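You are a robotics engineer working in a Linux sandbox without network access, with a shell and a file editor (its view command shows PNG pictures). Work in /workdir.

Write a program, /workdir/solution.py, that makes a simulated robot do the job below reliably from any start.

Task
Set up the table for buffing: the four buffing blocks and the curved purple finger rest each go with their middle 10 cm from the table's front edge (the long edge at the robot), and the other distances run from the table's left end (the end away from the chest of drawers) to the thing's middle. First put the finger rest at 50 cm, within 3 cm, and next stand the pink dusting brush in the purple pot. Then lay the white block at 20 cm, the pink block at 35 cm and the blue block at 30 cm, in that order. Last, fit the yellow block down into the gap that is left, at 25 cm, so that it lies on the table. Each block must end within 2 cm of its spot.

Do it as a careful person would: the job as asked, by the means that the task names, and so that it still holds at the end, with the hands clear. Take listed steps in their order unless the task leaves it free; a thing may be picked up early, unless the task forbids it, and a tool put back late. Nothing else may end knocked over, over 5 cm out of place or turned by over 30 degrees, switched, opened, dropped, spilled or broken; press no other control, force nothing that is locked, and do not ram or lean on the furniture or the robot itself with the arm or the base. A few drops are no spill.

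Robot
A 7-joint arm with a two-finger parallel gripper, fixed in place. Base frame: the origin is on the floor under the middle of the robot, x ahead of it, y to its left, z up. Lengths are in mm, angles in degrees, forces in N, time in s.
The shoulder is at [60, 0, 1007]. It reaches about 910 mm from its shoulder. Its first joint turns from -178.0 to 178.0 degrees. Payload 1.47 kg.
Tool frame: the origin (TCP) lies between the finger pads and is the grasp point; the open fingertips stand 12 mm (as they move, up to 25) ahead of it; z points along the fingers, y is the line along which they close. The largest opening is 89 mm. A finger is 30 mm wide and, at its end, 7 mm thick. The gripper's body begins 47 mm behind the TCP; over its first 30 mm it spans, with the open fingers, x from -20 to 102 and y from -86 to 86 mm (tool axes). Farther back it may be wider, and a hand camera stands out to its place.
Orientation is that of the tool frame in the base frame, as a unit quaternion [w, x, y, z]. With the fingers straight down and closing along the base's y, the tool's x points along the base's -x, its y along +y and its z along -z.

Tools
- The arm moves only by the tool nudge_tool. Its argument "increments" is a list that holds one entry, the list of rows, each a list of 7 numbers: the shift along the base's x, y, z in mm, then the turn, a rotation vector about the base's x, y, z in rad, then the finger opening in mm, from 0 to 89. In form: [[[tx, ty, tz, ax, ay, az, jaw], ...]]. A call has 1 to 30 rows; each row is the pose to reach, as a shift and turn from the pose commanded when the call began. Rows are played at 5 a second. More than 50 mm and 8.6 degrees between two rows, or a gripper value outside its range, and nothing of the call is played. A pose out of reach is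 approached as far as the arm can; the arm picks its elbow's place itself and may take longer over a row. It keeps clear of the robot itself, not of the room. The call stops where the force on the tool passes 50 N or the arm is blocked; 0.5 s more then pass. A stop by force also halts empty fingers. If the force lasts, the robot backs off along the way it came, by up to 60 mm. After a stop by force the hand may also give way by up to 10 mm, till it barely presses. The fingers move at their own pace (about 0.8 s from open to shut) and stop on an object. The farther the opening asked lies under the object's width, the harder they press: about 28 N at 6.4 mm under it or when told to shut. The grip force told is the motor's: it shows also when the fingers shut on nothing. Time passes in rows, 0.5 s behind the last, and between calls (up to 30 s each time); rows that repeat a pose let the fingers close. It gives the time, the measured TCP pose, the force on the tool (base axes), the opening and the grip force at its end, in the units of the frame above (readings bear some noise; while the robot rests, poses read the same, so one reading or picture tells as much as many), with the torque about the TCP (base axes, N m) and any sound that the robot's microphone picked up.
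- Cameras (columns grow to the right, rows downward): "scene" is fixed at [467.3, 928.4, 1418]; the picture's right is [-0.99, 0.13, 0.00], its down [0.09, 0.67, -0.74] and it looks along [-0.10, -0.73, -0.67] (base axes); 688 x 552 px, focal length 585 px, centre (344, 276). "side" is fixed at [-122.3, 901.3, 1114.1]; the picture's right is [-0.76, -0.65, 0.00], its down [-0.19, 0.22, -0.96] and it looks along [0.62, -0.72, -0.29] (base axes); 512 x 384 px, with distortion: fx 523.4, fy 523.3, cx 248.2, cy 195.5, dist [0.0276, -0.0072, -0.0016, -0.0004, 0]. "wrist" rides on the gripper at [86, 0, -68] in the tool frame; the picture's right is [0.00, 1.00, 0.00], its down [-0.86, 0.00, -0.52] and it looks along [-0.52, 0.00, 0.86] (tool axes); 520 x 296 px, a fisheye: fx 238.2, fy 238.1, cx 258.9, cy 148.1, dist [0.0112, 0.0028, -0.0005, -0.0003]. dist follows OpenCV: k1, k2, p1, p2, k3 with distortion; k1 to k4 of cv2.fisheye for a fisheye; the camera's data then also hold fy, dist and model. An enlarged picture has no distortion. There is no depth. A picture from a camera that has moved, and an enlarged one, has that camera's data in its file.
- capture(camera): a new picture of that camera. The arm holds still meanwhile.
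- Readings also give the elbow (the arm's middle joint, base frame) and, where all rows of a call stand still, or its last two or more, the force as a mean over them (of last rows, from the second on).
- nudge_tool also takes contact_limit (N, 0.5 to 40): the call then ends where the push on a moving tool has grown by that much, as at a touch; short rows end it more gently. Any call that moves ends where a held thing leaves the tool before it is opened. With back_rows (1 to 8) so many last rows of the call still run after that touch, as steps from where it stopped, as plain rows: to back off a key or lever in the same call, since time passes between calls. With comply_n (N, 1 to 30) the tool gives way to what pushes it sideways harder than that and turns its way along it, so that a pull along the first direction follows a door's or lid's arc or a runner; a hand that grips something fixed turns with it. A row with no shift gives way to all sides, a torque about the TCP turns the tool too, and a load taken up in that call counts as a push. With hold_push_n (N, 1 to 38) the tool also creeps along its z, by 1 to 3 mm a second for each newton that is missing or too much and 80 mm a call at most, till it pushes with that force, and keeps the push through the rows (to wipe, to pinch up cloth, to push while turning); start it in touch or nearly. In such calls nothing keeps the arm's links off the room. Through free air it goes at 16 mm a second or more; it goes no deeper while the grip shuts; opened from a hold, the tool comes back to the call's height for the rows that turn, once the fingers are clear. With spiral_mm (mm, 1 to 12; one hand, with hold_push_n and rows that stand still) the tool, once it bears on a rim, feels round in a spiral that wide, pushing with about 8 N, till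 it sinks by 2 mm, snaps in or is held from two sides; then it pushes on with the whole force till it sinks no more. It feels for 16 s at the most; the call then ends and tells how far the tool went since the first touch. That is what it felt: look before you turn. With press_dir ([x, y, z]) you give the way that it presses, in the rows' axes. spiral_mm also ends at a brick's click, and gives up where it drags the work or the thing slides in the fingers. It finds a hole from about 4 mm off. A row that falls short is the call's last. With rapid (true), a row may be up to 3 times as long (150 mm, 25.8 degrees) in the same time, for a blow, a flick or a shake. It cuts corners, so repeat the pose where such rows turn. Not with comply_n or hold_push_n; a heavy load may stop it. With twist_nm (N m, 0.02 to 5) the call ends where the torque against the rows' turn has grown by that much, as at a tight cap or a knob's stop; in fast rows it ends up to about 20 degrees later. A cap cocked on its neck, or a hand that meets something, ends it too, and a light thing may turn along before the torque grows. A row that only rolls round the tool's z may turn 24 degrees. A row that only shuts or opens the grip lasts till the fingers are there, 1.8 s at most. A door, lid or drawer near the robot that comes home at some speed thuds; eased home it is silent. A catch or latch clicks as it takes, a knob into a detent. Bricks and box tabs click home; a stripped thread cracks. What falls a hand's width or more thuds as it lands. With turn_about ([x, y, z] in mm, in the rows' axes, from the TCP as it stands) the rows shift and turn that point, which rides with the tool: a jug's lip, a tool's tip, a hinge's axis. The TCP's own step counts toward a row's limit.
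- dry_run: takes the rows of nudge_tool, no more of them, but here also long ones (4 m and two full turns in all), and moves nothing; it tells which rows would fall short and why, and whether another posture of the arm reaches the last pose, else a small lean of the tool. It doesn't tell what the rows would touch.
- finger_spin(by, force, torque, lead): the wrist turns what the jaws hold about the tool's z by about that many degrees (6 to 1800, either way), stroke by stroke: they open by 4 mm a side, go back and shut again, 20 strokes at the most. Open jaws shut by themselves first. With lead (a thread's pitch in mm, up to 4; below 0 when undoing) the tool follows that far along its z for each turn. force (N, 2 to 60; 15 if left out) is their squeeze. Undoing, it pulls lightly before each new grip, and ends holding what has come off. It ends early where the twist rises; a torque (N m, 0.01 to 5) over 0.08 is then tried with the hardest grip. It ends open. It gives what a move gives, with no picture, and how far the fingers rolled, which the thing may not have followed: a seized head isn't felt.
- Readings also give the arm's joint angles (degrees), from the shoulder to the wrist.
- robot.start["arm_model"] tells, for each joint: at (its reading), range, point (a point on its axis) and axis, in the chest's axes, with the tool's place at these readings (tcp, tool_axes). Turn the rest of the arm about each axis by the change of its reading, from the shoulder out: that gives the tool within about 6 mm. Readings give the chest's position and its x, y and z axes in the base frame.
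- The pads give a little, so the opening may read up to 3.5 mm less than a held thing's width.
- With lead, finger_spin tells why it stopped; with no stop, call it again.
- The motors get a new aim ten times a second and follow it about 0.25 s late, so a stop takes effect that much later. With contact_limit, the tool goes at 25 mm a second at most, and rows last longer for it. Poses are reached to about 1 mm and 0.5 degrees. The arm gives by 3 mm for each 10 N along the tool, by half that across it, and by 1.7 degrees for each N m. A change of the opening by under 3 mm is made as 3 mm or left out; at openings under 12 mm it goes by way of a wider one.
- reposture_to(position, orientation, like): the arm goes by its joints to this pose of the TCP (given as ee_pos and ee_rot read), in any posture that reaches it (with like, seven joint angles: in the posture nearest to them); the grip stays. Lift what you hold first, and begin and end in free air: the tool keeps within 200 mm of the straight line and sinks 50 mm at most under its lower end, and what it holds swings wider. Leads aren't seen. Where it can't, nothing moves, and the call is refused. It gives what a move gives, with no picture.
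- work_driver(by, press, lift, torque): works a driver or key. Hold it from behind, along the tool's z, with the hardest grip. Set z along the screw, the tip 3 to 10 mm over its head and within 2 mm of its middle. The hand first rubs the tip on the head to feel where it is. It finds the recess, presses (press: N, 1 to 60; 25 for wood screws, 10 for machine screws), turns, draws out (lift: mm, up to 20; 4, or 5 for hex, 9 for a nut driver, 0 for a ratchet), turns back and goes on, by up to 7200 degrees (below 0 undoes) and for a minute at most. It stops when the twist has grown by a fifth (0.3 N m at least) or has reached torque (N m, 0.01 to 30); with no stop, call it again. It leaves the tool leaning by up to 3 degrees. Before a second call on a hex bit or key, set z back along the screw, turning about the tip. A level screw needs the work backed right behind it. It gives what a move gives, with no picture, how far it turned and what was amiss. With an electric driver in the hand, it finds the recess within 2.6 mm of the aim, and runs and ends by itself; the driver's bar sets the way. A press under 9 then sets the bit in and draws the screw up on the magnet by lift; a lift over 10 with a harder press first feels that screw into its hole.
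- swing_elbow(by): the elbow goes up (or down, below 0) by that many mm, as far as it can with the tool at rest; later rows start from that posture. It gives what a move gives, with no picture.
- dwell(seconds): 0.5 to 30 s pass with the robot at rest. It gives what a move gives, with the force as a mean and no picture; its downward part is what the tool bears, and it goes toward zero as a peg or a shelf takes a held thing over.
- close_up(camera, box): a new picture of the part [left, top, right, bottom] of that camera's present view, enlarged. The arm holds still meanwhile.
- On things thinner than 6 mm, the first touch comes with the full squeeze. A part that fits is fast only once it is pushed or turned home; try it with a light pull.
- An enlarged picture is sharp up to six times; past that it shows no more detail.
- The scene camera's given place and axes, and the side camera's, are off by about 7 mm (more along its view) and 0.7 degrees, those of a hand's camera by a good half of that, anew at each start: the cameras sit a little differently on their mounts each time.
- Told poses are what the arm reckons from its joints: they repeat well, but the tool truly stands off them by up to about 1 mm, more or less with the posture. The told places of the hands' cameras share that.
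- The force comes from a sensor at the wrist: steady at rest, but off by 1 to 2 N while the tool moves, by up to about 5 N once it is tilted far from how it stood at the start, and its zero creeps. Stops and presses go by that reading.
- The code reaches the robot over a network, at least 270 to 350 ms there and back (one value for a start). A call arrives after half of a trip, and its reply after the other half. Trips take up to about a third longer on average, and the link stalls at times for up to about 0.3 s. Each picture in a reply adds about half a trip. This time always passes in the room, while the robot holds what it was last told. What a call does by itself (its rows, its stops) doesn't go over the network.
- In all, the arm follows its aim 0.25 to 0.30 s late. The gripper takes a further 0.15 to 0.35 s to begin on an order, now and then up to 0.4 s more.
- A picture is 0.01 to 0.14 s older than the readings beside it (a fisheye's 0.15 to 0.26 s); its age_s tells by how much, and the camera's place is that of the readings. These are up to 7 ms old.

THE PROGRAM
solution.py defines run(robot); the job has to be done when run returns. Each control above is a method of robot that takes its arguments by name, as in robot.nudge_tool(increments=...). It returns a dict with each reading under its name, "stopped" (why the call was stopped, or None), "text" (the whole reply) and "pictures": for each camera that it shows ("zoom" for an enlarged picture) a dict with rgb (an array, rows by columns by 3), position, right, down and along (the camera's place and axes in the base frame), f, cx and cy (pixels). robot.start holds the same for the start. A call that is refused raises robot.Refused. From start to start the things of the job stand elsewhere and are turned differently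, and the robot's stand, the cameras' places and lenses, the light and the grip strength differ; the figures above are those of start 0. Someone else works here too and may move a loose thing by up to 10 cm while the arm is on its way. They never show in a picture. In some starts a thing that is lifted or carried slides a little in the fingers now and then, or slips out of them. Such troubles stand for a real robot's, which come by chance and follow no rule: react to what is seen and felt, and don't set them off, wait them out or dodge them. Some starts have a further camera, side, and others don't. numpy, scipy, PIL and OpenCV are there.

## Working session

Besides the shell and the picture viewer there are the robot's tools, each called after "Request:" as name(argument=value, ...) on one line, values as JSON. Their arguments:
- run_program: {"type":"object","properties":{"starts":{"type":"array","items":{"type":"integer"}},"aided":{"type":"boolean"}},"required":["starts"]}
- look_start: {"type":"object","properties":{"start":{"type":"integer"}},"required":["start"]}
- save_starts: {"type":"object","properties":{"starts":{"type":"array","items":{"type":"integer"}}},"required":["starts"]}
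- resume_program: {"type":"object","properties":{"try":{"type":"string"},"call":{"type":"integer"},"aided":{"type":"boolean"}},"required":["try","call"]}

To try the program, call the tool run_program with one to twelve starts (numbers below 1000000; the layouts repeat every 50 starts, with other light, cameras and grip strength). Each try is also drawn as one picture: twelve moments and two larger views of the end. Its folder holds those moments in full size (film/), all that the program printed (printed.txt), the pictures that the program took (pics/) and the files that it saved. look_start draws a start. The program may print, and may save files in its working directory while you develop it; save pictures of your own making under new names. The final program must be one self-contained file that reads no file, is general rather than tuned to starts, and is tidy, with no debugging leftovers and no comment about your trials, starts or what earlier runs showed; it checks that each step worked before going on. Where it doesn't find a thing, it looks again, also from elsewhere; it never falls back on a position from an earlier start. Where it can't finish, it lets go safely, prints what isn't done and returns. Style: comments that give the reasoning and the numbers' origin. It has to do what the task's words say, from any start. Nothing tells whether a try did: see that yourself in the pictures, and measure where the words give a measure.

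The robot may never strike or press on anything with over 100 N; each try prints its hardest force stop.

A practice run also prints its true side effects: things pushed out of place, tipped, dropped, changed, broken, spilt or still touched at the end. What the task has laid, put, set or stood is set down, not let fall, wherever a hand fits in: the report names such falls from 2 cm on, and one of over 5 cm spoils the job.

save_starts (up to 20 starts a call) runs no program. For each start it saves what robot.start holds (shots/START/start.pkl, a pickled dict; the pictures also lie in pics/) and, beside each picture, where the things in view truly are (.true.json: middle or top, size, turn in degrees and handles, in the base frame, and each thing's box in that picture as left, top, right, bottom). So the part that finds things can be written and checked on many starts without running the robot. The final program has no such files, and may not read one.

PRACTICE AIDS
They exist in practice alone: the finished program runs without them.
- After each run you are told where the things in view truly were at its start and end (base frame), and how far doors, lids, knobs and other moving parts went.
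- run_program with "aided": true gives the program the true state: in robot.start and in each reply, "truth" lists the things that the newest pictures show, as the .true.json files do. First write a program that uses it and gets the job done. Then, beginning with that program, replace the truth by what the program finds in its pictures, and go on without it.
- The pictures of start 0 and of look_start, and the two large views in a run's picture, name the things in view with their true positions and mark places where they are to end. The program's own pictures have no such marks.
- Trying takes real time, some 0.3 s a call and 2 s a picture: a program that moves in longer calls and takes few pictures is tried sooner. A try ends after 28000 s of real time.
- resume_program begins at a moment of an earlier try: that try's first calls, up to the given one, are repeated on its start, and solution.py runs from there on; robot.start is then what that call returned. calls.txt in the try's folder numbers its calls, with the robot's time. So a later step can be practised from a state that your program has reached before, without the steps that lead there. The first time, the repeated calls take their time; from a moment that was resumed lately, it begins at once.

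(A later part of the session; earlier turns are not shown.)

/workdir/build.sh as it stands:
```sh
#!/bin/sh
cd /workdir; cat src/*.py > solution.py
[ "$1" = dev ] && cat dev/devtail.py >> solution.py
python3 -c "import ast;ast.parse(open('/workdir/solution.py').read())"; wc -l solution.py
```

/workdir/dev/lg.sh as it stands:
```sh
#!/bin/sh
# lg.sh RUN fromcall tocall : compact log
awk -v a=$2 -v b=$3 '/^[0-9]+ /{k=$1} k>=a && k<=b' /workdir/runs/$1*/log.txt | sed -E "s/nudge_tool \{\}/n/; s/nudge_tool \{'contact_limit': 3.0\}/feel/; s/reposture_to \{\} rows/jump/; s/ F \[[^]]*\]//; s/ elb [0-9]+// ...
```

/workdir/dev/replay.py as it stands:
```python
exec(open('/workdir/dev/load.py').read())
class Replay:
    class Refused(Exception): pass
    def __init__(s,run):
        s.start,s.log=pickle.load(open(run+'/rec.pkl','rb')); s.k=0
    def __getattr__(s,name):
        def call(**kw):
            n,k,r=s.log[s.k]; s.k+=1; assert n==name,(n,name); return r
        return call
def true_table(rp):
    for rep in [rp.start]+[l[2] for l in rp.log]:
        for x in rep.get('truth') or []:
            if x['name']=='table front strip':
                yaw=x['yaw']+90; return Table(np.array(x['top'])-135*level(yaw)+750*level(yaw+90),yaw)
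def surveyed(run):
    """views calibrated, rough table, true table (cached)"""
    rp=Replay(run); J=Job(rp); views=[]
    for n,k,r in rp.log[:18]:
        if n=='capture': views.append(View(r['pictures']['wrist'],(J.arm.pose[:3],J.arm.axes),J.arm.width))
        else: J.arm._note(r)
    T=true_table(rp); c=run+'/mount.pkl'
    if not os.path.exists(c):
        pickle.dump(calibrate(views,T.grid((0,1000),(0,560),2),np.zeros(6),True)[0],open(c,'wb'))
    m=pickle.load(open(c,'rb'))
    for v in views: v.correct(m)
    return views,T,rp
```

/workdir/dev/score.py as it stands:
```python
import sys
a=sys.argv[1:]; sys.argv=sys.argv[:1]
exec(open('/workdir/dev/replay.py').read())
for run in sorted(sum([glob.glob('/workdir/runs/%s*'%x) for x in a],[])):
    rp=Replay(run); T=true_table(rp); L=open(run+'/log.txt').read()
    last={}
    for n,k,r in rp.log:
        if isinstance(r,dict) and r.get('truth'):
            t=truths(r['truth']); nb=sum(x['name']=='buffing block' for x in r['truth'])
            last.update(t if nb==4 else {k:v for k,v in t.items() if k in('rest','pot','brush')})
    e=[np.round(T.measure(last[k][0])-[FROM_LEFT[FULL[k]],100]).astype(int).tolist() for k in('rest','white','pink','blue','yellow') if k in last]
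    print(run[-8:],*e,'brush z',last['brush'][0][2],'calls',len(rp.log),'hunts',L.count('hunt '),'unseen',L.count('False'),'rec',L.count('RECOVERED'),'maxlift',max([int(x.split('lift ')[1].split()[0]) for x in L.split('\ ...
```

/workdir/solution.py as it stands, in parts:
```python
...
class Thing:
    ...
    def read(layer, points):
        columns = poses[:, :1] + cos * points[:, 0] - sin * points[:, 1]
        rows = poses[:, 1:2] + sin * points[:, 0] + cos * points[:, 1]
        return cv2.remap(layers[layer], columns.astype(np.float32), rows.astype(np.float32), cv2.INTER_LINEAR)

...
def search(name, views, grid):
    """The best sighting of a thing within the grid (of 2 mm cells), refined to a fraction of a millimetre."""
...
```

Request:
run_program(starts=[220,222,223,224,225,226,228,229,230,231,232,233], aided=true)

```text
start 220: the program ran to its end; ended at 423 s after 170 calls; force stops 0; side effects: none; picture: runs/018_start220/film.png
truly, at the start (base frame, mm): glitter finger rest middle [560.0, 148.0, 771.0], turned 2.0 degrees; table front strip top [325.0, 50.0, 760.0], turned -90.0 degrees; dusting brush middle [662.0, 452.0, 770.0], turned 83.0 degrees; brush pot middle [550.0, 380.0, 800.0], turned -90.0 degrees; buffing block middle [420.0, 562.0, 772.0], turned 0.0 degrees; buffing block middle [430.0, 210.0, 772.0], turned 0.0 degrees; buffing block middle [412.0, 296.0, 772.0], turned 0.0 degrees; buffing block middle [408.0, 508.0, 772.0], turned 0.0 degrees; lilac powder lid middle [575.0, 275.0, 788.0], turned -75.0 degrees; dip base brush cap middle [660.0, 132.0, 809.0], turned -49.0 degrees; lilac powder jar middle [575.0, 275.0, 775.0], turned -75.0 degrees; white powder lid middle [665.0, 285.0, 788.0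], turned -65.0 degrees; dip base bottle middle [654.0, 132.0, 795.0], turned -49.0 degrees; activator brush cap middle [683.0, 90.0, 809.0], turned -96.0 degrees; top coat brush cap middle [659.0, 50.0, 809.0], turned -60.0 degrees; white powder jar middle [665.0, 285.0, 775.0], turned -65.0 degrees
truly, at the end (base frame, mm): glitter finger rest middle [290.0, 295.0, 771.0], turned 4.0 degrees; table front strip top [325.0, 50.0, 760.0], turned -90.0 degrees; dusting brush middle [545.0, 396.0, 823.0], turned 97.0 degrees; brush pot middle [550.0, 380.0, 800.0], turned -90.0 degrees; buffing block middle [290.0, 595.0, 772.0], turned 0.0 degrees; buffing block middle [291.0, 445.0, 772.0], turned 0.0 degrees; buffing block middle [292.0, 495.0, 772.0], turned 0.0 degrees; buffing block middle [290.0, 545.0, 772.0], turned 0.0 degrees; sanding bit middle [565.0, 491.0, 783.0], turned to 0.0 degrees (shut 0.0, open 360.0); drill switch middle [565.0, 582.0, 794.0], slid to -0.0 (shut 0.0, open 8.0); cordless nail drill middle [565.0, 570.0, 783.0], turned -90.0 degrees; drill cradle middle [565.0, 570.0, 771.0], turned -90.0 degrees; lilac powder lid middle [575.0, 275.0, 788.0], turned -75.0 degrees; lilac powder jar middle [575.0, 275.0, 775.0], turned -75.0 degrees; soak bowl middle [530.0, 725.0, 782.0], turned -90.0 degrees
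truly, parts that move: sanding bit turns from 0 (shut) to 360 (open) degrees: 0 at the start, 0 to 0 on the way, 0 at the end; drill switch slides from 0 (shut) to 8 (open) mm: -0 at the start, -0 to -0 on the way, -0 at the end; dust collector switch turns from -12 (shut) to 12 (open) degrees: -12 at the start, -12 to -12 on the way, -12 at the end; collector fan turns from 0 (shut) to 360 (open) degrees: -0 at the start, -0 to -0 on the way, -0 at the end
brush: the brush did not go into the pot
The table is set up.
clock 422.0 cpu 52

start 222: the program ran to its end; ended at 342 s after 139 calls; force stops 0; side effects: none; picture: runs/018_start222/film.png
truly, at the start (base frame, mm): glitter finger rest middle [558.0, 33.0, 771.0], turned 97.0 degrees; table front strip top [325.0, -50.0, 760.0], turned -90.0 degrees; dusting brush middle [662.0, 352.0, 770.0], turned 83.0 degrees; brush pot middle [536.0, 289.0, 800.0], turned 116.0 degrees; buffing block middle [417.0, 492.0, 772.0], turned 0.0 degrees; buffing block middle [430.0, 110.0, 772.0], turned 0.0 degrees; buffing block middle [438.0, 202.0, 772.0], turned 0.0 degrees; buffing block middle [419.0, 435.0, 772.0], turned 0.0 degrees
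truly, at the end (base frame, mm): glitter finger rest middle [295.0, 198.0, 771.0], turned -156.0 degrees; table front strip top [325.0, -50.0, 760.0], turned -90.0 degrees; dusting brush middle [542.0, 274.0, 823.0], turned -76.0 degrees; brush pot middle [536.0, 289.0, 800.0], turned 116.0 degrees; buffing block middle [290.0, 497.0, 772.0], turned 0.0 degrees; buffing block middle [291.0, 347.0, 772.0], turned 0.0 degrees; buffing block middle [289.0, 397.0, 772.0], turned 0.0 degrees; buffing block middle [291.0, 447.0, 772.0], turned 0.0 degrees; left table drawer middle [396.0, 350.0, 662.0], slid to 0.0 (shut 0.0, open 300.0); sanding bit middle [565.0, 391.0, 783.0], turned to 0.0 degrees (shut 0.0, open 360.0); drill switch middle [565.0, 482.0, 794.0], slid to -0.0 (shut 0.0, open 8.0); cordless nail drill middle [565.0, 470.0, 783.0], turned -90.0 degrees; drill cradle middle [565.0, 470.0, 771.0], turned -90.0 degrees; lilac powder lid middle [575.0, 175.0, 788.0], turned -75.0 degrees; lilac powder jar middle [575.0, 175.0, 775.0], turned -75.0 degrees; soak bowl middle [530.0, 625.0, 782.0], turned -90.0 degrees
truly, parts that move: left table drawer slides from 0 (shut) to 300 (open) mm: 0 at the start, 0 to 0 on the way, 0 at the end; sanding bit turns from 0 (shut) to 360 (open) degrees: 0 at the start, 0 to 0 on the way, 0 at the end; drill switch slides from 0 (shut) to 8 (open) mm: -0 at the start, -0 to -0 on the way, -0 at the end; dust collector switch turns from -12 (shut) to 12 (open) degrees: -12 at the start, -12 to -12 on the way, -12 at the end
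The table is set up.
clock 341.1 cpu 44

start 223: the program ran to its end; ended at 395 s after 161 calls; force stops 0; side effects: none; picture: runs/018_start223/film.png
truly, at the start (base frame, mm): glitter finger rest middle [555.0, 161.0, 771.0], turned -38.0 degrees; table front strip top [325.0, 50.0, 760.0], turned -90.0 degrees; dusting brush middle [662.0, 452.0, 770.0], turned 83.0 degrees; brush pot middle [587.0, 402.0, 800.0], turned -20.0 degrees; buffing block middle [416.0, 681.0, 772.0], turned 0.0 degrees; buffing block middle [430.0, 210.0, 772.0], turned 0.0 degrees; buffing block middle [438.0, 341.0, 772.0], turned 0.0 degrees; buffing block middle [405.0, 490.0, 772.0], turned 0.0 degrees; left table drawer middle [396.0, 450.0, 662.0], slid to 0.0 (shut 0.0, open 300.0); sanding bit middle [565.0, 491.0, 783.0], turned to 0.0 degrees (shut 0.0, open 360.0)
truly, at the end (base frame, mm): glitter finger rest middle [290.0, 296.0, 771.0], turned -33.0 degrees; table front strip top [325.0, 50.0, 760.0], turned -90.0 degrees; dusting brush middle [573.0, 412.0, 823.0], turned 138.0 degrees; brush pot middle [586.0, 401.0, 800.0], turned -17.0 degrees; buffing block middle [291.0, 595.0, 772.0], turned 0.0 degrees; buffing block middle [290.0, 445.0, 772.0], turned 0.0 degrees; buffing block middle [290.0, 495.0, 772.0], turned 0.0 degrees; buffing block middle [290.0, 545.0, 772.0], turned 0.0 degrees; left table drawer middle [396.0, 450.0, 662.0], slid to 0.0 (shut 0.0, open 300.0); sanding bit middle [565.0, 491.0, 783.0], turned to 0.0 degrees (shut 0.0, open 360.0); drill switch middle [565.0, 582.0, 794.0], slid to -0.0 (shut 0.0, open 8.0); cordless nail drill middle [565.0, 570.0, 783.0], turned -90.0 degrees; drill cradle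 middle [565.0, 570.0, 771.0], turned -90.0 degrees; lilac powder lid middle [575.0, 275.0, 788.0], turned -75.0 degrees; lilac powder jar middle [575.0, 275.0, 775.0], turned -75.0 degrees; soak bowl middle [530.0, 725.0, 782.0], turned -90.0 degrees
truly, parts that move: left table drawer slides from 0 (shut) to 300 (open) mm: 0 at the start, 0 to 0 on the way, 0 at the end; sanding bit turns from 0 (shut) to 360 (open) degrees: 0 at the start, 0 to 0 on the way, 0 at the end; drill switch slides from 0 (shut) to 8 (open) mm: -0 at the start, -0 to -0 on the way, -0 at the end; dust collector switch turns from -12 (shut) to 12 (open) degrees: -12 at the start, -12 to -12 on the way, -12 at the end
The table is set up.
clock 394.1 cpu 50

start 224: the program ran to its end; ended at 354 s after 140 calls; force stops 0; side effects: none; picture: runs/018_start224/film.png
truly, at the start (base frame, mm): glitter finger rest middle [589.0, 164.0, 771.0], turned -170.0 degrees; table front strip top [375.0, 50.0, 760.0], turned -90.0 degrees; dusting brush middle [712.0, 452.0, 770.0], turned 83.0 degrees; brush pot middle [610.0, 388.0, 800.0], turned 108.0 degrees; buffing block middle [470.0, 589.0, 772.0], turned 0.0 degrees; buffing block middle [477.0, 235.0, 772.0], turned 0.0 degrees; buffing block middle [462.0, 325.0, 772.0], turned 0.0 degrees; buffing block middle [452.0, 467.0, 772.0], turned 0.0 degrees
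truly, at the end (base frame, mm): glitter finger rest middle [340.0, 298.0, 771.0], turned -173.0 degrees; table front strip top [375.0, 50.0, 760.0], turned -90.0 degrees; dusting brush middle [612.0, 405.0, 823.0], turned 60.0 degrees; brush pot middle [610.0, 388.0, 800.0], turned 108.0 degrees; buffing block middle [339.0, 597.0, 772.0], turned 0.0 degrees; buffing block middle [339.0, 447.0, 772.0], turned 0.0 degrees; buffing block middle [340.0, 496.0, 772.0], turned 0.0 degrees; buffing block middle [338.0, 547.0, 772.0], turned 0.0 degrees; sanding bit middle [615.0, 491.0, 783.0], turned to 0.0 degrees (shut 0.0, open 360.0); drill switch middle [615.0, 582.0, 794.0], slid to -0.0 (shut 0.0, open 8.0); cordless nail drill middle [615.0, 570.0, 783.0], turned -90.0 degrees; drill cradle middle [615.0, 570.0, 771.0], turned -90.0 degrees; lilac powder lid middle [625.0, 275.0, 788.0], turned -75.0 degrees; soak bowl middle [580.0, 725.0, 782.0], turned -90.0 degrees; lilac powder jar middle [625.0, 275.0, 775.0], turned -75.0 degrees
truly, parts that move: left table drawer slides from 0 (shut) to 300 (open) mm: 0 at the start, 0 to 0 on the way, 0 at the end; sanding bit turns from 0 (shut) to 360 (open) degrees: 0 at the start, 0 to 0 on the way, 0 at the end; drill switch slides from 0 (shut) to 8 (open) mm: -0 at the start, -0 to -0 on the way, -0 at the end; dust collector switch turns from -12 (shut) to 12 (open) degrees: -12 at the start, -12 to -12 on the way, -12 at the end
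The table is set up.
clock 353.3 cpu 47

start 225: the program ran to its end; ended at 369 s after 154 calls; force stops 0; side effects: none; picture: runs/018_start225/film.png
truly, at the start (base frame, mm): glitter finger rest middle [540.0, 159.0, 771.0], turned -35.0 degrees; table front strip top [325.0, 100.0, 760.0], turned -90.0 degrees; dusting brush middle [662.0, 502.0, 770.0], turned 83.0 degrees; brush pot middle [580.0, 429.0, 800.0], turned -137.0 degrees; buffing block middle [432.0, 632.0, 772.0], turned 0.0 degrees; buffing block middle [418.0, 274.0, 772.0], turned 0.0 degrees; buffing block middle [433.0, 436.0, 772.0], turned 0.0 degrees; buffing block middle [405.0, 517.0, 772.0], turned 0.0 degrees; emery board middle [330.0, -50.0, 762.0], turned -90.0 degrees; gold-stand nail tip middle [486.0, -116.0, 796.0], turned -28.0 degrees; gold tip stand middle [485.0, -115.0, 777.0], turned -28.0 degrees; silver-stand nail tip middle [479.0, -175.0, 796.0], turned -10.0 degrees; top coat brush cap middle [659.0, 100.0, 809.0], turned -60.0 degrees; matte top coat brush cap middle [658.0, 18.0, 808.0], turned -68.0 degrees; base coat gel brush cap middle [604.0, 48.0, 769.0], turned 15.0 degrees; dip base brush cap middle [660.0, 182.0, 809.0], turned -49.0 degrees
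truly, at the end (base frame, mm): glitter finger rest middle [289.0, 347.0, 771.0], turned -31.0 degrees; table front strip top [325.0, 100.0, 760.0], turned -90.0 degrees; dusting brush middle [578.0, 445.0, 823.0], turned 99.0 degrees; brush pot middle [580.0, 429.0, 800.0], turned -137.0 degrees; buffing block middle [291.0, 647.0, 772.0], turned 0.0 degrees; buffing block middle [290.0, 497.0, 772.0], turned 0.0 degrees; buffing block middle [290.0, 546.0, 772.0], turned 0.0 degrees; buffing block middle [291.0, 597.0, 772.0], turned 0.0 degrees; sanding bit middle [565.0, 541.0, 783.0], turned to 0.0 degrees (shut 0.0, open 360.0); drill switch middle [565.0, 632.0, 794.0], slid to -0.0 (shut 0.0, open 8.0); cordless nail drill middle [565.0, 620.0, 783.0], turned -90.0 degrees; drill cradle middle [565.0, 620.0, 771.0], turned -90.0 degrees; lilac powder lid middle [575.0, 325.0, 788.0], turned -75.0 degrees; lilac powder jar middle [575.0, 325.0, 775.0], turned -75.0 degrees; soak bowl middle [530.0, 775.0, 782.0], turned -90.0 degrees
truly, parts that move: sanding bit turns from 0 (shut) to 360 (open) degrees: 0 at the start, 0 to 0 on the way, 0 at the end; drill switch slides from 0 (shut) to 8 (open) mm: -0 at the start, -0 to -0 on the way, -0 at the end; dust collector switch turns from -12 (shut) to 12 (open) degrees: -12 at the start, -12 to -12 on the way, -12 at the end
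brush: it slipped in the fingers
The table is set up.
clock 368.3 cpu 47

start 226: the program ran to its end; ended at 373 s after 151 calls; force stops 0; side effects: none; picture: runs/018_start226/film.png
truly, at the start (base frame, mm): glitter finger rest middle [532.0, 73.0, 771.0], turned -101.0 degrees; table front strip top [325.0, 0.0, 760.0], turned -90.0 degrees; dusting brush middle [662.0, 402.0, 770.0], turned 83.0 degrees; brush pot middle [578.0, 303.0, 800.0], turned 89.0 degrees; buffing block middle [414.0, 494.0, 772.0], turned 0.0 degrees; buffing block middle [425.0, 137.0, 772.0], turned 0.0 degrees; buffing block middle [437.0, 363.0, 772.0], turned 0.0 degrees; buffing block middle [418.0, 415.0, 772.0], turned 0.0 degrees; lilac powder lid middle [575.0, 225.0, 788.0], turned -75.0 degrees; lilac powder jar middle [575.0, 225.0, 775.0], turned -75.0 degrees; sanding bit middle [565.0, 441.0, 783.0], turned to 0.0 degrees (shut 0.0, open 360.0)
truly, at the end (base frame, mm): glitter finger rest middle [290.0, 245.0, 771.0], turned -97.0 degrees; table front strip top [325.0, 0.0, 760.0], turned -90.0 degrees; dusting brush middle [588.0, 290.0, 823.0], turned -49.0 degrees; brush pot middle [578.0, 303.0, 800.0], turned 89.0 degrees; buffing block middle [289.0, 546.0, 772.0], turned 0.0 degrees; buffing block middle [290.0, 396.0, 772.0], turned 0.0 degrees; buffing block middle [289.0, 446.0, 772.0], turned 0.0 degrees; buffing block middle [288.0, 495.0, 772.0], turned 1.0 degrees; sanding bit middle [565.0, 441.0, 783.0], turned to 0.0 degrees (shut 0.0, open 360.0); drill switch middle [565.0, 532.0, 794.0], slid to -0.0 (shut 0.0, open 8.0); cordless nail drill middle [565.0, 520.0, 783.0], turned -90.0 degrees; drill cradle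 middle [565.0, 520.0, 771.0], turned -90.0 degrees; lilac powder lid middle [575.0, 225.0, 788.0], turned -75.0 degrees; lilac powder jar middle [575.0, 225.0, 775.0], turned -75.0 degrees; soak bowl middle [530.0, 675.0, 782.0], turned -90.0 degrees
truly, parts that move: sanding bit turns from 0 (shut) to 360 (open) degrees: 0 at the start, 0 to 0 on the way, 0 at the end; drill switch slides from 0 (shut) to 8 (open) mm: -0 at the start, -0 to -0 on the way, -0 at the end; dust collector switch turns from -12 (shut) to 12 (open) degrees: -12 at the start, -12 to -12 on the way, -12 at the end; collector fan turns from 0 (shut) to 360 (open) degrees: -0 at the start, -0 to -0 on the way, -0 at the end
The table is set up.
clock 372.6 cpu 47

start 228: the program ran to its end; ended at 343 s after 139 calls; force stops 0; side effects: none; picture: runs/018_start228/film.png
truly, at the start (base frame, mm): glitter finger rest middle [521.0, 60.0, 771.0], turned 150.0 degrees; table front strip top [325.0, 100.0, 760.0], turned -90.0 degrees; dusting brush middle [662.0, 502.0, 770.0], turned 83.0 degrees; brush pot middle [550.0, 430.0, 800.0], turned -90.0 degrees; buffing block middle [427.0, 631.0, 772.0], turned 0.0 degrees; buffing block middle [430.0, 260.0, 772.0], turned 0.0 degrees; buffing block middle [444.0, 470.0, 772.0], turned 0.0 degrees; buffing block middle [405.0, 540.0, 772.0], turned 0.0 degrees
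truly, at the end (base frame, mm): glitter finger rest middle [290.0, 346.0, 771.0], turned 149.0 degrees; table front strip top [325.0, 100.0, 760.0], turned -90.0 degrees; dusting brush middle [561.0, 418.0, 823.0], turned -45.0 degrees; brush pot middle [550.0, 430.0, 800.0], turned -90.0 degrees; buffing block middle [289.0, 646.0, 772.0], turned 0.0 degrees; buffing block middle [289.0, 496.0, 772.0], turned 0.0 degrees; buffing block middle [288.0, 547.0, 772.0], turned 0.0 degrees; buffing block middle [288.0, 596.0, 772.0], turned 0.0 degrees; left table drawer middle [396.0, 500.0, 662.0], slid to 0.0 (shut 0.0, open 300.0); sanding bit middle [565.0, 541.0, 783.0], turned to 0.0 degrees (shut 0.0, open 360.0); drill switch middle [565.0, 632.0, 794.0], slid to -0.0 (shut 0.0, open 8.0); cordless nail drill middle [565.0, 620.0, 783.0], turned -90.0 degrees; drill cradle middle [565.0, 620.0, 771.0], turned -90.0 degrees; lilac powder lid middle [575.0, 325.0, 788.0], turned -75.0 degrees; lilac powder jar middle [575.0, 325.0, 775.0], turned -75.0 degrees; soak bowl middle [530.0, 775.0, 782.0], turned -90.0 degrees
truly, parts that move: left table drawer slides from 0 (shut) to 300 (open) mm: 0 at the start, 0 to 0 on the way, 0 at the end; sanding bit turns from 0 (shut) to 360 (open) degrees: 0 at the start, 0 to 0 on the way, 0 at the end; drill switch slides from 0 (shut) to 8 (open) mm: -0 at the start, -0 to -0 on the way, -0 at the end; dust collector switch turns from -12 (shut) to 12 (open) degrees: -12 at the start, -12 to -12 on the way, -12 at the end
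The table is set up.
clock 342.2 cpu 43

start 229: the program ran to its end; ended at 388 s after 164 calls; force stops 0; side effects: none; picture: runs/018_start229/film.png
truly, at the start (base frame, mm): glitter finger rest middle [526.0, -50.0, 771.0], turned 128.0 degrees; table front strip top [325.0, 50.0, 760.0], turned -90.0 degrees; dusting brush middle [662.0, 452.0, 770.0], turned 83.0 degrees; brush pot middle [533.0, 382.0, 800.0], turned -101.0 degrees; buffing block middle [411.0, 627.0, 772.0], turned 0.0 degrees; buffing block middle [430.0, 210.0, 772.0], turned 0.0 degrees; buffing block middle [421.0, 340.0, 772.0], turned 0.0 degrees; buffing block middle [415.0, 499.0, 772.0], turned 0.0 degrees; emery board middle [330.0, -100.0, 762.0], turned -90.0 degrees; gold-stand nail tip middle [486.0, -166.0, 796.0], turned -28.0 degrees; gold tip stand middle [485.0, -165.0, 777.0], turned -28.0 degrees; top coat brush cap middle [659.0, 50.0, 809.0], turned -60.0 degrees; matte top coat brush cap middle [658.0, -32.0, 808.0], turned -68.0 degrees; silver-stand nail tip middle [479.0, -225.0, 796.0], turned -10.0 degrees; base coat gel brush cap middle [604.0, -2.0, 769.0], turned 15.0 degrees; green-stand nail tip middle [561.0, -196.0, 796.0], turned -20.0 degrees
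truly, at the end (base frame, mm): glitter finger rest middle [293.0, 296.0, 771.0], turned 125.0 degrees; table front strip top [325.0, 50.0, 760.0], turned -90.0 degrees; dusting brush middle [544.0, 370.0, 823.0], turned -29.0 degrees; brush pot middle [533.0, 382.0, 800.0], turned -101.0 degrees; buffing block middle [290.0, 595.0, 772.0], turned 0.0 degrees; buffing block middle [292.0, 446.0, 772.0], turned 0.0 degrees; buffing block middle [290.0, 495.0, 772.0], turned 0.0 degrees; buffing block middle [291.0, 545.0, 772.0], turned 1.0 degrees; left table drawer middle [396.0, 450.0, 662.0], slid to 0.0 (shut 0.0, open 300.0); sanding bit middle [565.0, 491.0, 783.0], turned to 0.0 degrees (shut 0.0, open 360.0); drill switch middle [565.0, 582.0, 794.0], slid to -0.0 (shut 0.0, open 8.0); cordless nail drill middle [565.0, 570.0, 783.0], turned -90.0 degrees; drill cradle middle [565.0, 570.0, 771.0], turned -90.0 degrees; lilac powder lid middle [575.0, 275.0, 788.0], turned -75.0 degrees; lilac powder jar middle [575.0, 275.0, 775.0], turned -75.0 degrees; soak bowl middle [530.0, 725.0, 782.0], turned -90.0 degrees
truly, parts that move: left table drawer slides from 0 (shut) to 300 (open) mm: 0 at the start, 0 to 0 on the way, 0 at the end; sanding bit turns from 0 (shut) to 360 (open) degrees: 0 at the start, 0 to 0 on the way, 0 at the end; drill switch slides from 0 (shut) to 8 (open) mm: -0 at the start, -0 to -0 on the way, -0 at the end; dust collector switch turns from -12 (shut) to 12 (open) degrees: -12 at the start, -12 to -12 on the way, -12 at the end
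finger rest: it slipped in the fingers
The table is set up.
clock 387.7 cpu 47

start 230: the program ran to its end; ended at 342 s after 140 calls; force stops 0; side effects: none; picture: runs/018_start230/film.png
truly, at the start (base frame, mm): glitter finger rest middle [520.0, 25.0, 771.0], turned 88.0 degrees; table front strip top [325.0, 50.0, 760.0], turned -90.0 degrees; dusting brush middle [662.0, 452.0, 770.0], turned 83.0 degrees; brush pot middle [589.0, 380.0, 800.0], turned 17.0 degrees; buffing block middle [444.0, 641.0, 772.0], turned 0.0 degrees; buffing block middle [442.0, 154.0, 772.0], turned 0.0 degrees; buffing block middle [424.0, 303.0, 772.0], turned 0.0 degrees; buffing block middle [423.0, 514.0, 772.0], turned 0.0 degrees
truly, at the end (base frame, mm): glitter finger rest middle [293.0, 293.0, 771.0], turned 84.0 degrees; table front strip top [325.0, 50.0, 760.0], turned -90.0 degrees; dusting brush middle [584.0, 395.0, 823.0], turned 106.0 degrees; brush pot middle [589.0, 380.0, 800.0], turned 17.0 degrees; buffing block middle [290.0, 595.0, 772.0], turned 0.0 degrees; buffing block middle [291.0, 445.0, 772.0], turned 0.0 degrees; buffing block middle [292.0, 495.0, 772.0], turned 0.0 degrees; buffing block middle [291.0, 546.0, 772.0], turned 0.0 degrees; sanding bit middle [565.0, 491.0, 783.0], turned to 0.0 degrees (shut 0.0, open 360.0); drill switch middle [565.0, 582.0, 794.0], slid to -0.0 (shut 0.0, open 8.0); cordless nail drill middle [565.0, 570.0, 783.0], turned -90.0 degrees; drill cradle middle [565.0, 570.0, 771.0], turned -90.0 degrees; lilac powder lid middle [575.0, 275.0, 788.0], turned -75.0 degrees; lilac powder jar middle [575.0, 275.0, 775.0], turned -75.0 degrees; soak bowl middle [530.0, 725.0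, 782.0], turned -90.0 degrees
truly, parts that move: left table drawer slides from 0 (shut) to 300 (open) mm: 0 at the start, 0 to 0 on the way, 0 at the end; sanding bit turns from 0 (shut) to 360 (open) degrees: 0 at the start, 0 to 0 on the way, 0 at the end; drill switch slides from 0 (shut) to 8 (open) mm: -0 at the start, -0 to -0 on the way, -0 at the end; dust collector switch turns from -12 (shut) to 12 (open) degrees: -12 at the start, -12 to -12 on the way, -12 at the end; collector fan turns from 0 (shut) to 360 (open) degrees: -0 at the start, -0 to -0 on the way, -0 at the end
The table is set up.
clock 341.0 cpu 40

start 231: the program ran to its end; ended at 351 s after 142 calls; force stops 0; side effects: none; picture: runs/018_start231/film.png
truly, at the start (base frame, mm): glitter finger rest middle [520.0, -70.0, 771.0], turned 35.0 degrees; table front strip top [325.0, 0.0, 760.0], turned -90.0 degrees; dusting brush middle [662.0, 402.0, 770.0], turned 83.0 degrees; brush pot middle [550.0, 330.0, 800.0], turned -90.0 degrees; buffing block middle [430.0, 560.0, 772.0], turned 0.0 degrees; buffing block middle [402.0, 194.0, 772.0], turned 0.0 degrees; buffing block middle [401.0, 259.0, 772.0], turned 0.0 degrees; buffing block middle [412.0, 454.0, 772.0], turned 0.0 degrees
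truly, at the end (base frame, mm): glitter finger rest middle [293.0, 245.0, 771.0], turned 29.0 degrees; table front strip top [325.0, 0.0, 760.0], turned -90.0 degrees; dusting brush middle [556.0, 314.0, 823.0], turned -74.0 degrees; brush pot middle [550.0, 330.0, 800.0], turned -90.0 degrees; buffing block middle [290.0, 547.0, 772.0], turned 0.0 degrees; buffing block middle [291.0, 397.0, 772.0], turned 0.0 degrees; buffing block middle [291.0, 446.0, 772.0], turned 0.0 degrees; buffing block middle [291.0, 497.0, 772.0], turned 1.0 degrees; sanding bit middle [565.0, 441.0, 783.0], turned to 0.0 degrees (shut 0.0, open 360.0); drill switch middle [565.0, 532.0, 794.0], slid to -0.0 (shut 0.0, open 8.0); cordless nail drill middle [565.0, 520.0, 783.0], turned -90.0 degrees; drill cradle middle [565.0, 520.0, 771.0], turned -90.0 degrees; lilac powder lid middle [575.0, 225.0, 788.0], turned -75.0 degrees; lilac powder jar middle [575.0, 225.0, 775.0], turned -75.0 degrees; soak bowl middle [530.0, 675.0, 782.0], turned -90.0 degrees
truly, parts that move: left table drawer slides from 0 (shut) to 300 (open) mm: 0 at the start, 0 to 0 on the way, 0 at the end; sanding bit turns from 0 (shut) to 360 (open) degrees: 0 at the start, 0 to 0 on the way, 0 at the end; drill switch slides from 0 (shut) to 8 (open) mm: -0 at the start, -0 to -0 on the way, -0 at the end; dust collector switch turns from -12 (shut) to 12 (open) degrees: -12 at the start, -12 to -12 on the way, -12 at the end; collector fan turns from 0 (shut) to 360 (open) degrees: -0 at the start, -0 to -0 on the way, -0 at the end
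The table is set up.
clock 350.1 cpu 45

start 232: the program ran to its end; ended at 349 s after 145 calls; force stops 0; side effects: none; picture: runs/018_start232/film.png
truly, at the start (base frame, mm): glitter finger rest middle [568.0, 112.0, 771.0], turned 97.0 degrees; table front strip top [375.0, 50.0, 760.0], turned -90.0 degrees; dusting brush middle [712.0, 452.0, 770.0], turned 83.0 degrees; brush pot middle [621.0, 383.0, 800.0], turned 51.0 degrees; buffing block middle [446.0, 699.0, 772.0], turned 0.0 degrees; buffing block middle [460.0, 235.0, 772.0], turned 0.0 degrees; buffing block middle [472.0, 416.0, 772.0], turned 0.0 degrees; buffing block middle [464.0, 504.0, 772.0], turned 0.0 degrees; emery board middle [380.0, -100.0, 762.0], turned -90.0 degrees; lilac powder lid middle [625.0, 275.0, 788.0], turned -75.0 degrees; lilac powder jar middle [625.0, 275.0, 775.0], turned -75.0 degrees
truly, at the end (base frame, mm): glitter finger rest middle [343.0, 295.0, 771.0], turned 94.0 degrees; table front strip top [375.0, 50.0, 760.0], turned -90.0 degrees; dusting brush middle [614.0, 397.0, 823.0], turned 111.0 degrees; brush pot middle [621.0, 383.0, 800.0], turned 51.0 degrees; buffing block middle [339.0, 595.0, 772.0], turned 1.0 degrees; buffing block middle [340.0, 446.0, 772.0], turned 0.0 degrees; buffing block middle [342.0, 495.0, 772.0], turned 1.0 degrees; buffing block middle [340.0, 545.0, 772.0], turned 0.0 degrees; left table drawer middle [446.0, 450.0, 662.0], slid to 0.0 (shut 0.0, open 300.0); sanding bit middle [615.0, 491.0, 783.0], turned to 0.0 degrees (shut 0.0, open 360.0); drill switch middle [615.0, 582.0, 794.0], slid to -0.0 (shut 0.0, open 8.0); cordless nail drill middle [615.0, 570.0, 783.0], turned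 -90.0 degrees; drill cradle middle [615.0, 570.0, 771.0], turned -90.0 degrees; lilac powder lid middle [625.0, 275.0, 788.0], turned -75.0 degrees; lilac powder jar middle [625.0, 275.0, 775.0], turned -75.0 degrees; soak bowl middle [580.0, 725.0, 782.0], turned -90.0 degrees
truly, parts that move: left table drawer slides from 0 (shut) to 300 (open) mm: 0 at the start, 0 to 0 on the way, 0 at the end; sanding bit turns from 0 (shut) to 360 (open) degrees: 0 at the start, 0 to 0 on the way, 0 at the end; drill switch slides from 0 (shut) to 8 (open) mm: -0 at the start, -0 to -0 on the way, -0 at the end; dust collector switch turns from -12 (shut) to 12 (open) degrees: -12 at the start, -12 to -12 on the way, -12 at the end
The table is set up.
clock 348.3 cpu 47

start 233: the program ran to its end; ended at 336 s after 140 calls; force stops 0; side effects: none; picture: runs/018_start233/film.png
truly, at the start (base frame, mm): glitter finger rest middle [516.0, 141.0, 771.0], turned 148.0 degrees; table front strip top [325.0, 50.0, 760.0], turned -90.0 degrees; dusting brush middle [662.0, 452.0, 770.0], turned 83.0 degrees; brush pot middle [555.0, 397.0, 800.0], turned -142.0 degrees; buffing block middle [430.0, 610.0, 772.0], turned 0.0 degrees; buffing block middle [433.0, 247.0, 772.0], turned 0.0 degrees; buffing block middle [417.0, 359.0, 772.0], turned 0.0 degrees; buffing block middle [405.0, 490.0, 772.0], turned 0.0 degrees
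truly, at the end (base frame, mm): glitter finger rest middle [290.0, 296.0, 771.0], turned 148.0 degrees; table front strip top [325.0, 50.0, 760.0], turned -90.0 degrees; dusting brush middle [554.0, 413.0, 823.0], turned 72.0 degrees; brush pot middle [555.0, 397.0, 800.0], turned -142.0 degrees; buffing block middle [289.0, 596.0, 772.0], turned 0.0 degrees; buffing block middle [289.0, 446.0, 772.0], turned 0.0 degrees; buffing block middle [290.0, 496.0, 772.0], turned 0.0 degrees; buffing block middle [289.0, 547.0, 772.0], turned 0.0 degrees; sanding bit middle [565.0, 491.0, 783.0], turned to 0.0 degrees (shut 0.0, open 360.0); drill switch middle [565.0, 582.0, 794.0], slid to -0.0 (shut 0.0, open 8.0); cordless nail drill middle [565.0, 570.0, 783.0], turned -90.0 degrees; drill cradle middle [565.0, 570.0, 771.0], turned -90.0 degrees; lilac powder lid middle [575.0, 275.0, 788.0], turned -75.0 degrees; lilac powder jar middle [575.0, 275.0, 775.0], turned -75.0 degrees; soak bowl middle [530.0, 725.0, 782.0], turned -90.0 degrees
truly, parts that move: left table drawer slides from 0 (shut) to 300 (open) mm: 0 at the start, 0 to 0 on the way, 0 at the end; sanding bit turns from 0 (shut) to 360 (open) degrees: 0 at the start, 0 to 0 on the way, 0 at the end; drill switch slides from 0 (shut) to 8 (open) mm: -0 at the start, -0 to -0 on the way, -0 at the end; dust collector switch turns from -12 (shut) to 12 (open) degrees: -12 at the start, -12 to -12 on the way, -12 at the end; collector fan turns from 0 (shut) to 360 (open) degrees: -0 at the start, -0 to -0 on the way, -0 at the end
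The table is set up.
clock 335.6 cpu 44
```

```bash
cd /workdir
python3 dev/score.py 018; sh dev/lg.sh 018_start220 56 100 | sed -E 's/ j \[[^]]*\]//; s/\| (white|pink|blue|yellow) block[^|]*//g; s/\| (finger rest) uv[^|]*//g' | cut -c1-300 | head -50
```

```text
start220 [5, 0] [5, 0] [5, 1] [5, 2] [5, 0] brush z 823.0 calls 170 hunts 0 unseen 2 rec 1 maxlift 102 
start222 [2, 5] [3, 0] [3, 1] [3, -1] [3, 1] brush z 823.0 calls 139 hunts 0 unseen 0 rec 0 maxlift 103 
start223 [4, 0] [5, 1] [5, 0] [5, 0] [5, 0] brush z 823.0 calls 161 hunts 0 unseen 1 rec 0 maxlift 102 
start224 [2, 0] [3, -1] [3, -1] [4, 0] [3, -2] brush z 823.0 calls 140 hunts 0 unseen 1 rec 0 maxlift 102 
start225 [3, -1] [3, 1] [3, 0] [4, 0] [3, 1] brush z 823.0 calls 154 hunts 0 unseen 2 rec 1 maxlift 105 
start226 [5, 0] [4, -1] [4, 0] [4, -1] [5, -2] brush z 823.0 calls 151 hunts 0 unseen 3 rec 0 maxlift 101 
start228 [4, 0] [4, -1] [4, -1] [3, -2] [4, -2] brush z 823.0 calls 139 hunts 0 unseen 0 rec 0 maxlift 98 
start229 [4, 3] [5, 0] [4, 2] [5, 0] [5, 1] brush z 823.0 calls 164 hunts 0 unseen 4 rec 1 maxlift 103 
start230 [7, 3] [5, 0] [5, 1] [5, 2] [4, 1] brush z 823.0 calls 140 hunts 0 unseen 0 rec 0 maxlift 102 
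start231 [5, 3] [3, 0] [3, 1] [4, 1] [3, 1] brush z 823.0 calls 142 hunts 0 unseen 1 rec 0 maxlift 103 
start232 [5, 3] [5, -1] [4, 0] [5, 2] [5, 0] brush z 823.0 calls 145 hunts 0 unseen 3 rec 0 maxlift 101 
start233 [4, 0] [4, -1] [4, -1] [4, 0] [3, -1] brush z 823.0 calls 140 hunts 0 unseen 1 rec 0 maxlift 102 

57 n rows 4 142.2 [662.1, 448.1, 827.9] w 40.8  
58 feel rows 11 145.3 [660.5, 448.7, 791.0] w 40.8  
59 n rows 3 147.5 [660.6, 448.7, 791.2] w 13.1  HELD brush tool[-5.  1. 21.] h10 tilt 19 | pick brush cost 7.0 Grip((along=0, turn=180, width=15, cost=0.0), pitch=22, skew=0) open 41 pose [661. 448. 791. 264.  22.   0.] width 13.1 (2.9s) | route len 24 top 86 lift 55 (1.2s)
60 n rows 26 154.9 [324.4, 413.4, 805.1] w 13.1  HELD brush tool[-4. -0. 21.] h24 tilt 18
61 n rows 1 156.1 [323.7, 413.6, 806.0] w 13.1  HELD brush tool[-4.  0. 22.] h24 tilt 19 | look () | True 
63 feel rows 8 159.1 [324.0, 413.9, 791.0] w 13.1 stopped in row 8: TOUCH HELD brush tool[-5.  0. 21.] h10 tilt 18
64 n rows 3 161.1 [324.0, 414.0, 791.0] w 25.3  
65 n rows 4 162.8 [324.0, 414.0, 846.3] w 25.3   | look ('brush',) | False 
67 n rows 11 167.6 [323.9, 414.3, 970.2] w 25.3  
68 n rows 3 170.3 [323.9, 414.3, 970.1] w 79.5  
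69 jump  175.2 [262.7, 415.9, 972.8] w 79.5   | look ('brush',) | True | brush uv[380 130] h149 s0.54 err[-1.4 -0.4] -0.9 (1.8s)
71 jump  179.6 [300.4, 427.4, 971.0] w 79.5   | look ('brush',) | True | pot uv[417 361] h-88 s0.97 err[ 1.3 -0.2] 0.1 | brush uv[382 131] h151 s0.53 err[ 0.2 -2.6] 1.2 (1.1s)
73 n rows 12 185.3 [302.2, 423.5, 834.7] w 45.6   | look ('brush',) | True | brush uv[380 129] h149 s0.58 err[-2.2 -0.1] -0.6 (1.4s)
75 n rows 4 189.0 [299.2, 427.1, 826.0] w 40.8  
76 feel rows 11 192.2 [300.4, 427.3, 790.1] w 40.8  
77 n rows 3 194.4 [300.4, 427.4, 790.4] w 14.4  HELD brush tool[-1.  1. 31.] h10 tilt 18 | pick brush cost 1.6 Grip((along=15, turn=0, width=15, cost=0), pitch=50, skew=0) open 41 pose [300. 427. 790. 149.  50.   0.] width 14.4 (2.6s) | route len 18 top 202 lift 102 (1.2s)
78 n rows 22 200.9 [554.9, 361.5, 962.5] w 14.1  HELD brush tool[-7. -1. 37.] h177 tilt 101 | look ('pot',) | True | pot uv[415 357] h-88 s1.14 err[-2.5  1.9] 0.3 (0.1s)
80 n rows 3 203.0 [550.2, 364.6, 962.3] w 14.1  HELD brush tool[-7. -1. 37.] h177 tilt 101
81 feel rows 29 206.6 [549.4, 367.5, 921.8] w 14.1 stopped in row 13: TOUCH HELD brush tool[-7. -1. 37.] h136 tilt 101 | route len 19 top 193 lift 32 (1.1s)
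82 n rows 22 213.1 [300.2, 427.3, 805.5] w 14.1  HELD brush tool[-7.  0. 38.] h16 tilt 14
83 feel rows 9 214.9 [299.6, 427.7, 797.7] w 14.1 stopped in row 5: TOUCH HELD brush tool[-5.  0. 37.] h10 tilt 11
84 n rows 3 216.8 [300.5, 427.6, 797.7] w 25.9  
85 n rows 14 220.6 [299.8, 427.1, 971.2] w 25.9  
86 n rows 3 223.0 [299.8, 427.1, 971.1] w 80.0   | let_go RECOVERED (0.0s)
87 jump  225.5 [489.9, 381.1, 972.2] w 80.0   | look ('pot',) | True | pot uv[417 359] h-0 s0.95 err[-0.8 -0.5] 0.1 | brush uv[380 126] h150 s0.55 err[-4.   1.9] 1.0 (0.7s) | brush_in_pot False (0.7s)
89 jump  229.2 [296.5, 426.7, 970.7] w 80.0   | look ('brush',) | True | pot uv[418 361] h-1 s0.72 err[ 1.1 -0.7] -0.3 | brush uv[384 131] h151 s0.54 err[ 1.3 -2.7] 2.4 (1.4s)
91 n rows 12 235.2 [302.8, 421.7, 835.9] w 46.1   | look ('brush',) | True | brush uv[382 128] h149 s0.66 err[-1.8 -0. ] 0.6 (1.3s)
93 n rows 4 238.8 [299.3, 425.0, 828.1] w 40.8  
94 feel rows 11 241.9 [299.4, 425.9, 790.5] w 40.8  
95 n rows 3 244.1 [299.4, 426.0, 790.8] w 14.7  HELD brush tool[ 4.  1. 32.] h10 tilt 19 | pick brush cost 0.8 Grip((along=15, turn=0, width=15, cost=0), pitch=42, skew=0) open 41 pose [299. 425. 791. 150.  42.   0.] width 14.7 (2.8s) | route len 18 top 202 lift 98 (1.1s)
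96 n rows 21 250.3 [557.8, 360.4, 962.0] w 14.7  HELD brush tool[ 5. -1. 30.] h177 tilt 88 | look ('pot',) | True | pot uv[415 357] h-0 s1.20 err[-3.1  2. ] -0.2 (0.1s)
98 n rows 3 252.5 [552.5, 364.0, 962.0] w 14.7  HELD brush tool[ 6. -1. 29.] h177 tilt 88
99 feel rows 29 259.3 [551.5, 372.5, 864.8] w 14.7  HELD brush tool[ 6. -0. 31.] h79 tilt 88
100 n rows 3 261.2 [551.6, 372.3, 865.0] w 30.4  
```

```bash
cd /workdir && python3 dev/moved.py 018 2>&1 | cut -c1-250 | head -30; sh dev/lg.sh 018_start223 40 100 | sed -E 's/ j \[[^]]*\]//; s/\| (white|pink|blue|yellow) block[^|]*//g; s/\| (finger rest) uv[^|]*//g' | cut -c1-300 | grep -v "^[0-9]* n rows [0-9]* [0-9.]* \[[^]]*\] w [0-9.]* *$" | head -40
```

```text
018_start226 96 block->[499. 166. 772.] tcp [427. 139. 969.]->[428. 138. 837.]
018_start229 29 glitter finger rest [526. -50. 771.] d[-9. 78.  0.] yaw-2 tcp [517. -46. 970.]->[517. -48. 835.]

43 jump  110.5 [628.0, 425.4, 969.6] w 79.5   | look ('brush',) | True | brush uv[346 472] h82 s0.49 err[-0.1 -1.7] -0.4 | pot uv[396 397] h-89 s0.87 err[-0.1 -1.6] -0.1 (1.2s)
45 n rows 12 117.5 [661.3, 447.9, 834.3] w 57.6   | look ('brush',) | True | brush uv[346 471] h83 s0.49 err[-0.5 -1.4] 0.5 (0.6s)
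48 feel rows 11 124.5 [660.9, 448.3, 789.2] w 57.6  
49 n rows 3 127.0 [661.0, 448.6, 789.2] w 14.1  HELD brush tool[-0. -0. 20.] h10 tilt 15 | pick brush cost 10.2 Grip((along=0, turn=180, width=15, cost=0.0), pitch=12, skew=-24) open 58 pose [660. 448. 789. 239.  12.   0.] width 14.1 (4.9s) | route len 24 top 124 lift 95 (1.3s)
50 n rows 26 134.5 [310.9, 405.4, 803.7] w 14.1  HELD brush tool[-0.  0. 20.] h24 tilt 15
51 n rows 3 136.0 [323.5, 414.9, 804.5] w 14.1  HELD brush tool[ 0.  0. 20.] h25 tilt 16 | look () | True 
53 feel rows 8 139.0 [323.3, 414.6, 788.8] w 14.1 stopped in row 7: TOUCH HELD brush tool[ 0.  1. 19.] h10 tilt 17
55 n rows 4 142.7 [323.2, 415.1, 844.2] w 25.6   | look ('brush',) | False 
59 jump  154.8 [263.6, 414.8, 971.5] w 80.0   | look ('brush',) | True | brush uv[382 128] h-180 s0.50 err[-0.9 -1.6] -0.3 (2.0s)
61 jump  159.2 [295.4, 413.7, 969.9] w 80.0   | look ('brush',) | True | pot uv[395 398] h-89 s0.93 err[ 1.2 -0.7] 0.3 | brush uv[382 129] h-179 s0.46 err[ 0.6 -1.8] 0.6 (1.6s)
63 n rows 12 165.2 [297.7, 412.1, 834.5] w 46.1   | look ('brush',) | True | brush uv[382 128] h-179 s0.40 err[-0.6 -1.5] 0.2 (0.7s)
66 feel rows 11 171.4 [296.4, 412.6, 789.5] w 40.8  
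67 n rows 3 173.6 [296.4, 412.8, 789.5] w 14.4  HELD brush tool[-0.  0. 30.] h10 tilt 15 | pick brush cost 1.6 Grip((along=15, turn=0, width=15, cost=0), pitch=50, skew=0) open 41 pose [296. 413. 789. 181.  50.   0.] width 14.4 (2.4s) | route len 19 top 202 lift 102 (1.4s)
68 n rows 23 180.4 [597.1, 385.4, 960.9] w 14.4  HELD brush tool[-0.  0. 30.] h177 tilt 90 | look ('pot',) | True | pot uv[395 395] h-89 s1.14 err[-1.7 -0.4] -0.1 (0.2s)
70 n rows 3 182.7 [594.1, 386.6, 960.7] w 14.4  HELD brush tool[-0.  0. 30.] h177 tilt 90
71 feel rows 29 189.4 [590.4, 392.3, 859.6] w 14.4  HELD brush tool[-1.  0. 30.] h76 tilt 90
77 jump  202.9 [527.8, 400.8, 971.2] w 79.5   | look ('pot',) | True | pot uv[396 395] h0 s0.55 err[-0.2 -1.2] 0.2 (1.2s) | brush_in_pot True (1.2s)
79 jump  206.8 [404.1, 669.9, 970.5] w 79.5   | look ('white block',) | True | filled pot uv[395 396] h-0 s0.34 err[ 0.1 -0.4] 0.1 (0.5s)
81 n rows 12 211.8 [410.1, 679.6, 836.1] w 50.4   | look ('white block',) | True 
84 feel rows 11 217.7 [408.7, 680.0, 791.3] w 50.4  
85 n rows 3 219.8 [408.6, 680.1, 791.6] w 24.8  HELD block tool[-9.  0. 18.] h13 tilt 0 | pick white block cost 2.1 Grip((along=0, turn=180, width=25.0, cost=0.0), pitch=49, skew=0) open 51 pose [409. 680. 791. 180.  49.   0.] width 24.8 (1.0s) | route len 10 top 47 lift 15 (0.1s)
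86 n rows 12 223.3 [283.1, 594.4, 806.1] w 24.8  HELD block tool[-9.  0. 18.] h27 tilt 1 | look () | True 
88 feel rows 9 226.4 [283.1, 594.6, 791.6] w 24.8 stopped in row 7: TOUCH HELD block tool[-9. -0. 18.] h13 tilt 0
90 n rows 4 230.1 [282.8, 594.4, 846.4] w 36.8   | look ('white block',) | True 
94 jump  239.3 [432.2, 209.7, 969.7] w 79.5   | look ('pink block',) | True 
96 n rows 12 244.4 [432.2, 209.0, 835.8] w 50.9   | look ('pink block',) | True 
99 feel rows 11 250.0 [431.0, 208.5, 791.0] w 50.9  
100 n rows 3 252.1 [431.0, 208.4, 791.1] w 24.8  HELD block tool[ 3.  0. 18.] h13 tilt 0 | pick pink block cost 0.0 Grip((along=0, turn=180, width=25.0, cost=0.0), pitch=-12, skew=0) open 51 pose [432. 209. 791. 180. -12.   0.] width 24.8 (0.8s) | route len 17 top 71 lift 40 (1.0s)
```

```bash
cd /workdir && ./build.sh && python3 - <<'EOF'
import ast,re,collections
s=open('solution.py').read(); t=ast.parse(s)
names=collections.Counter(re.findall(r'[A-Za-z_]\w*', re.sub(r'#.*','',s)))
defs=set()
for n in ast.walk(t):
    if isinstance(n,(ast.FunctionDef,ast.ClassDef)): defs.add(n.name)
    if isinstance(n,ast.Name) and isinstance(n.ctx,ast.Store): defs.add(n.id)
    if isinstance(n,ast.Attribute) and isinstance(n.ctx,ast.Store): defs.add(n.attr)
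    if isinstance(n,ast.arg): defs.add(n.arg)
    if isinstance(n,ast.alias): defs.add(n.asname or n.name)
print('used once:',[d for d in defs if names[d]<2])
for f in ast.walk(t):
    if isinstance(f,ast.FunctionDef):
        st={n.id for n in ast.walk(f) if isinstance(n,ast.Name) and isinstance(n.ctx,ast.Store)}|{a.arg for a in f.args.args}
        ld={n.id for n in ast.walk(f) if isinstance(n,ast.Name) and isinstance(n.ctx,ast.Load)}
        u=st-ld-{'_','self'}
        if u: print(f.name,u)
print([l for l in s.split('\n') if re.search(r'\b(start \d|trial|earlier run|debug|open\(|pickle)',l)])
EOF
grep -n "print(" solution.py; grep -c "" solution.py; grep -n -B1 -A1 '^$' solution.py | head -0; python3 - <<'EOF'
import re
s=open('/workdir/solution.py').read()
print(len(re.findall(r'\n\n\n\n',s)), [m.group(1) for m in re.finditer(r'[^\n]\n\n?((?:def|class) \w+)',s)])
EOF
```

```text
1369 solution.py
used once: []
[]
1328:                print(f"{name}: {mishap}")
1365:        print(f"Giving up: {mishap}")
1369:    print("Not done: " + ", ".join(to_do) if to_do else "The table is set up.")
1369
0 ['def hand_points']
```

```bash
cd /workdir && cp solution.py dev/final_019.py && md5sum solution.py
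```

```text
51f5236274688ba845516e5e3605efb6  solution.py
```

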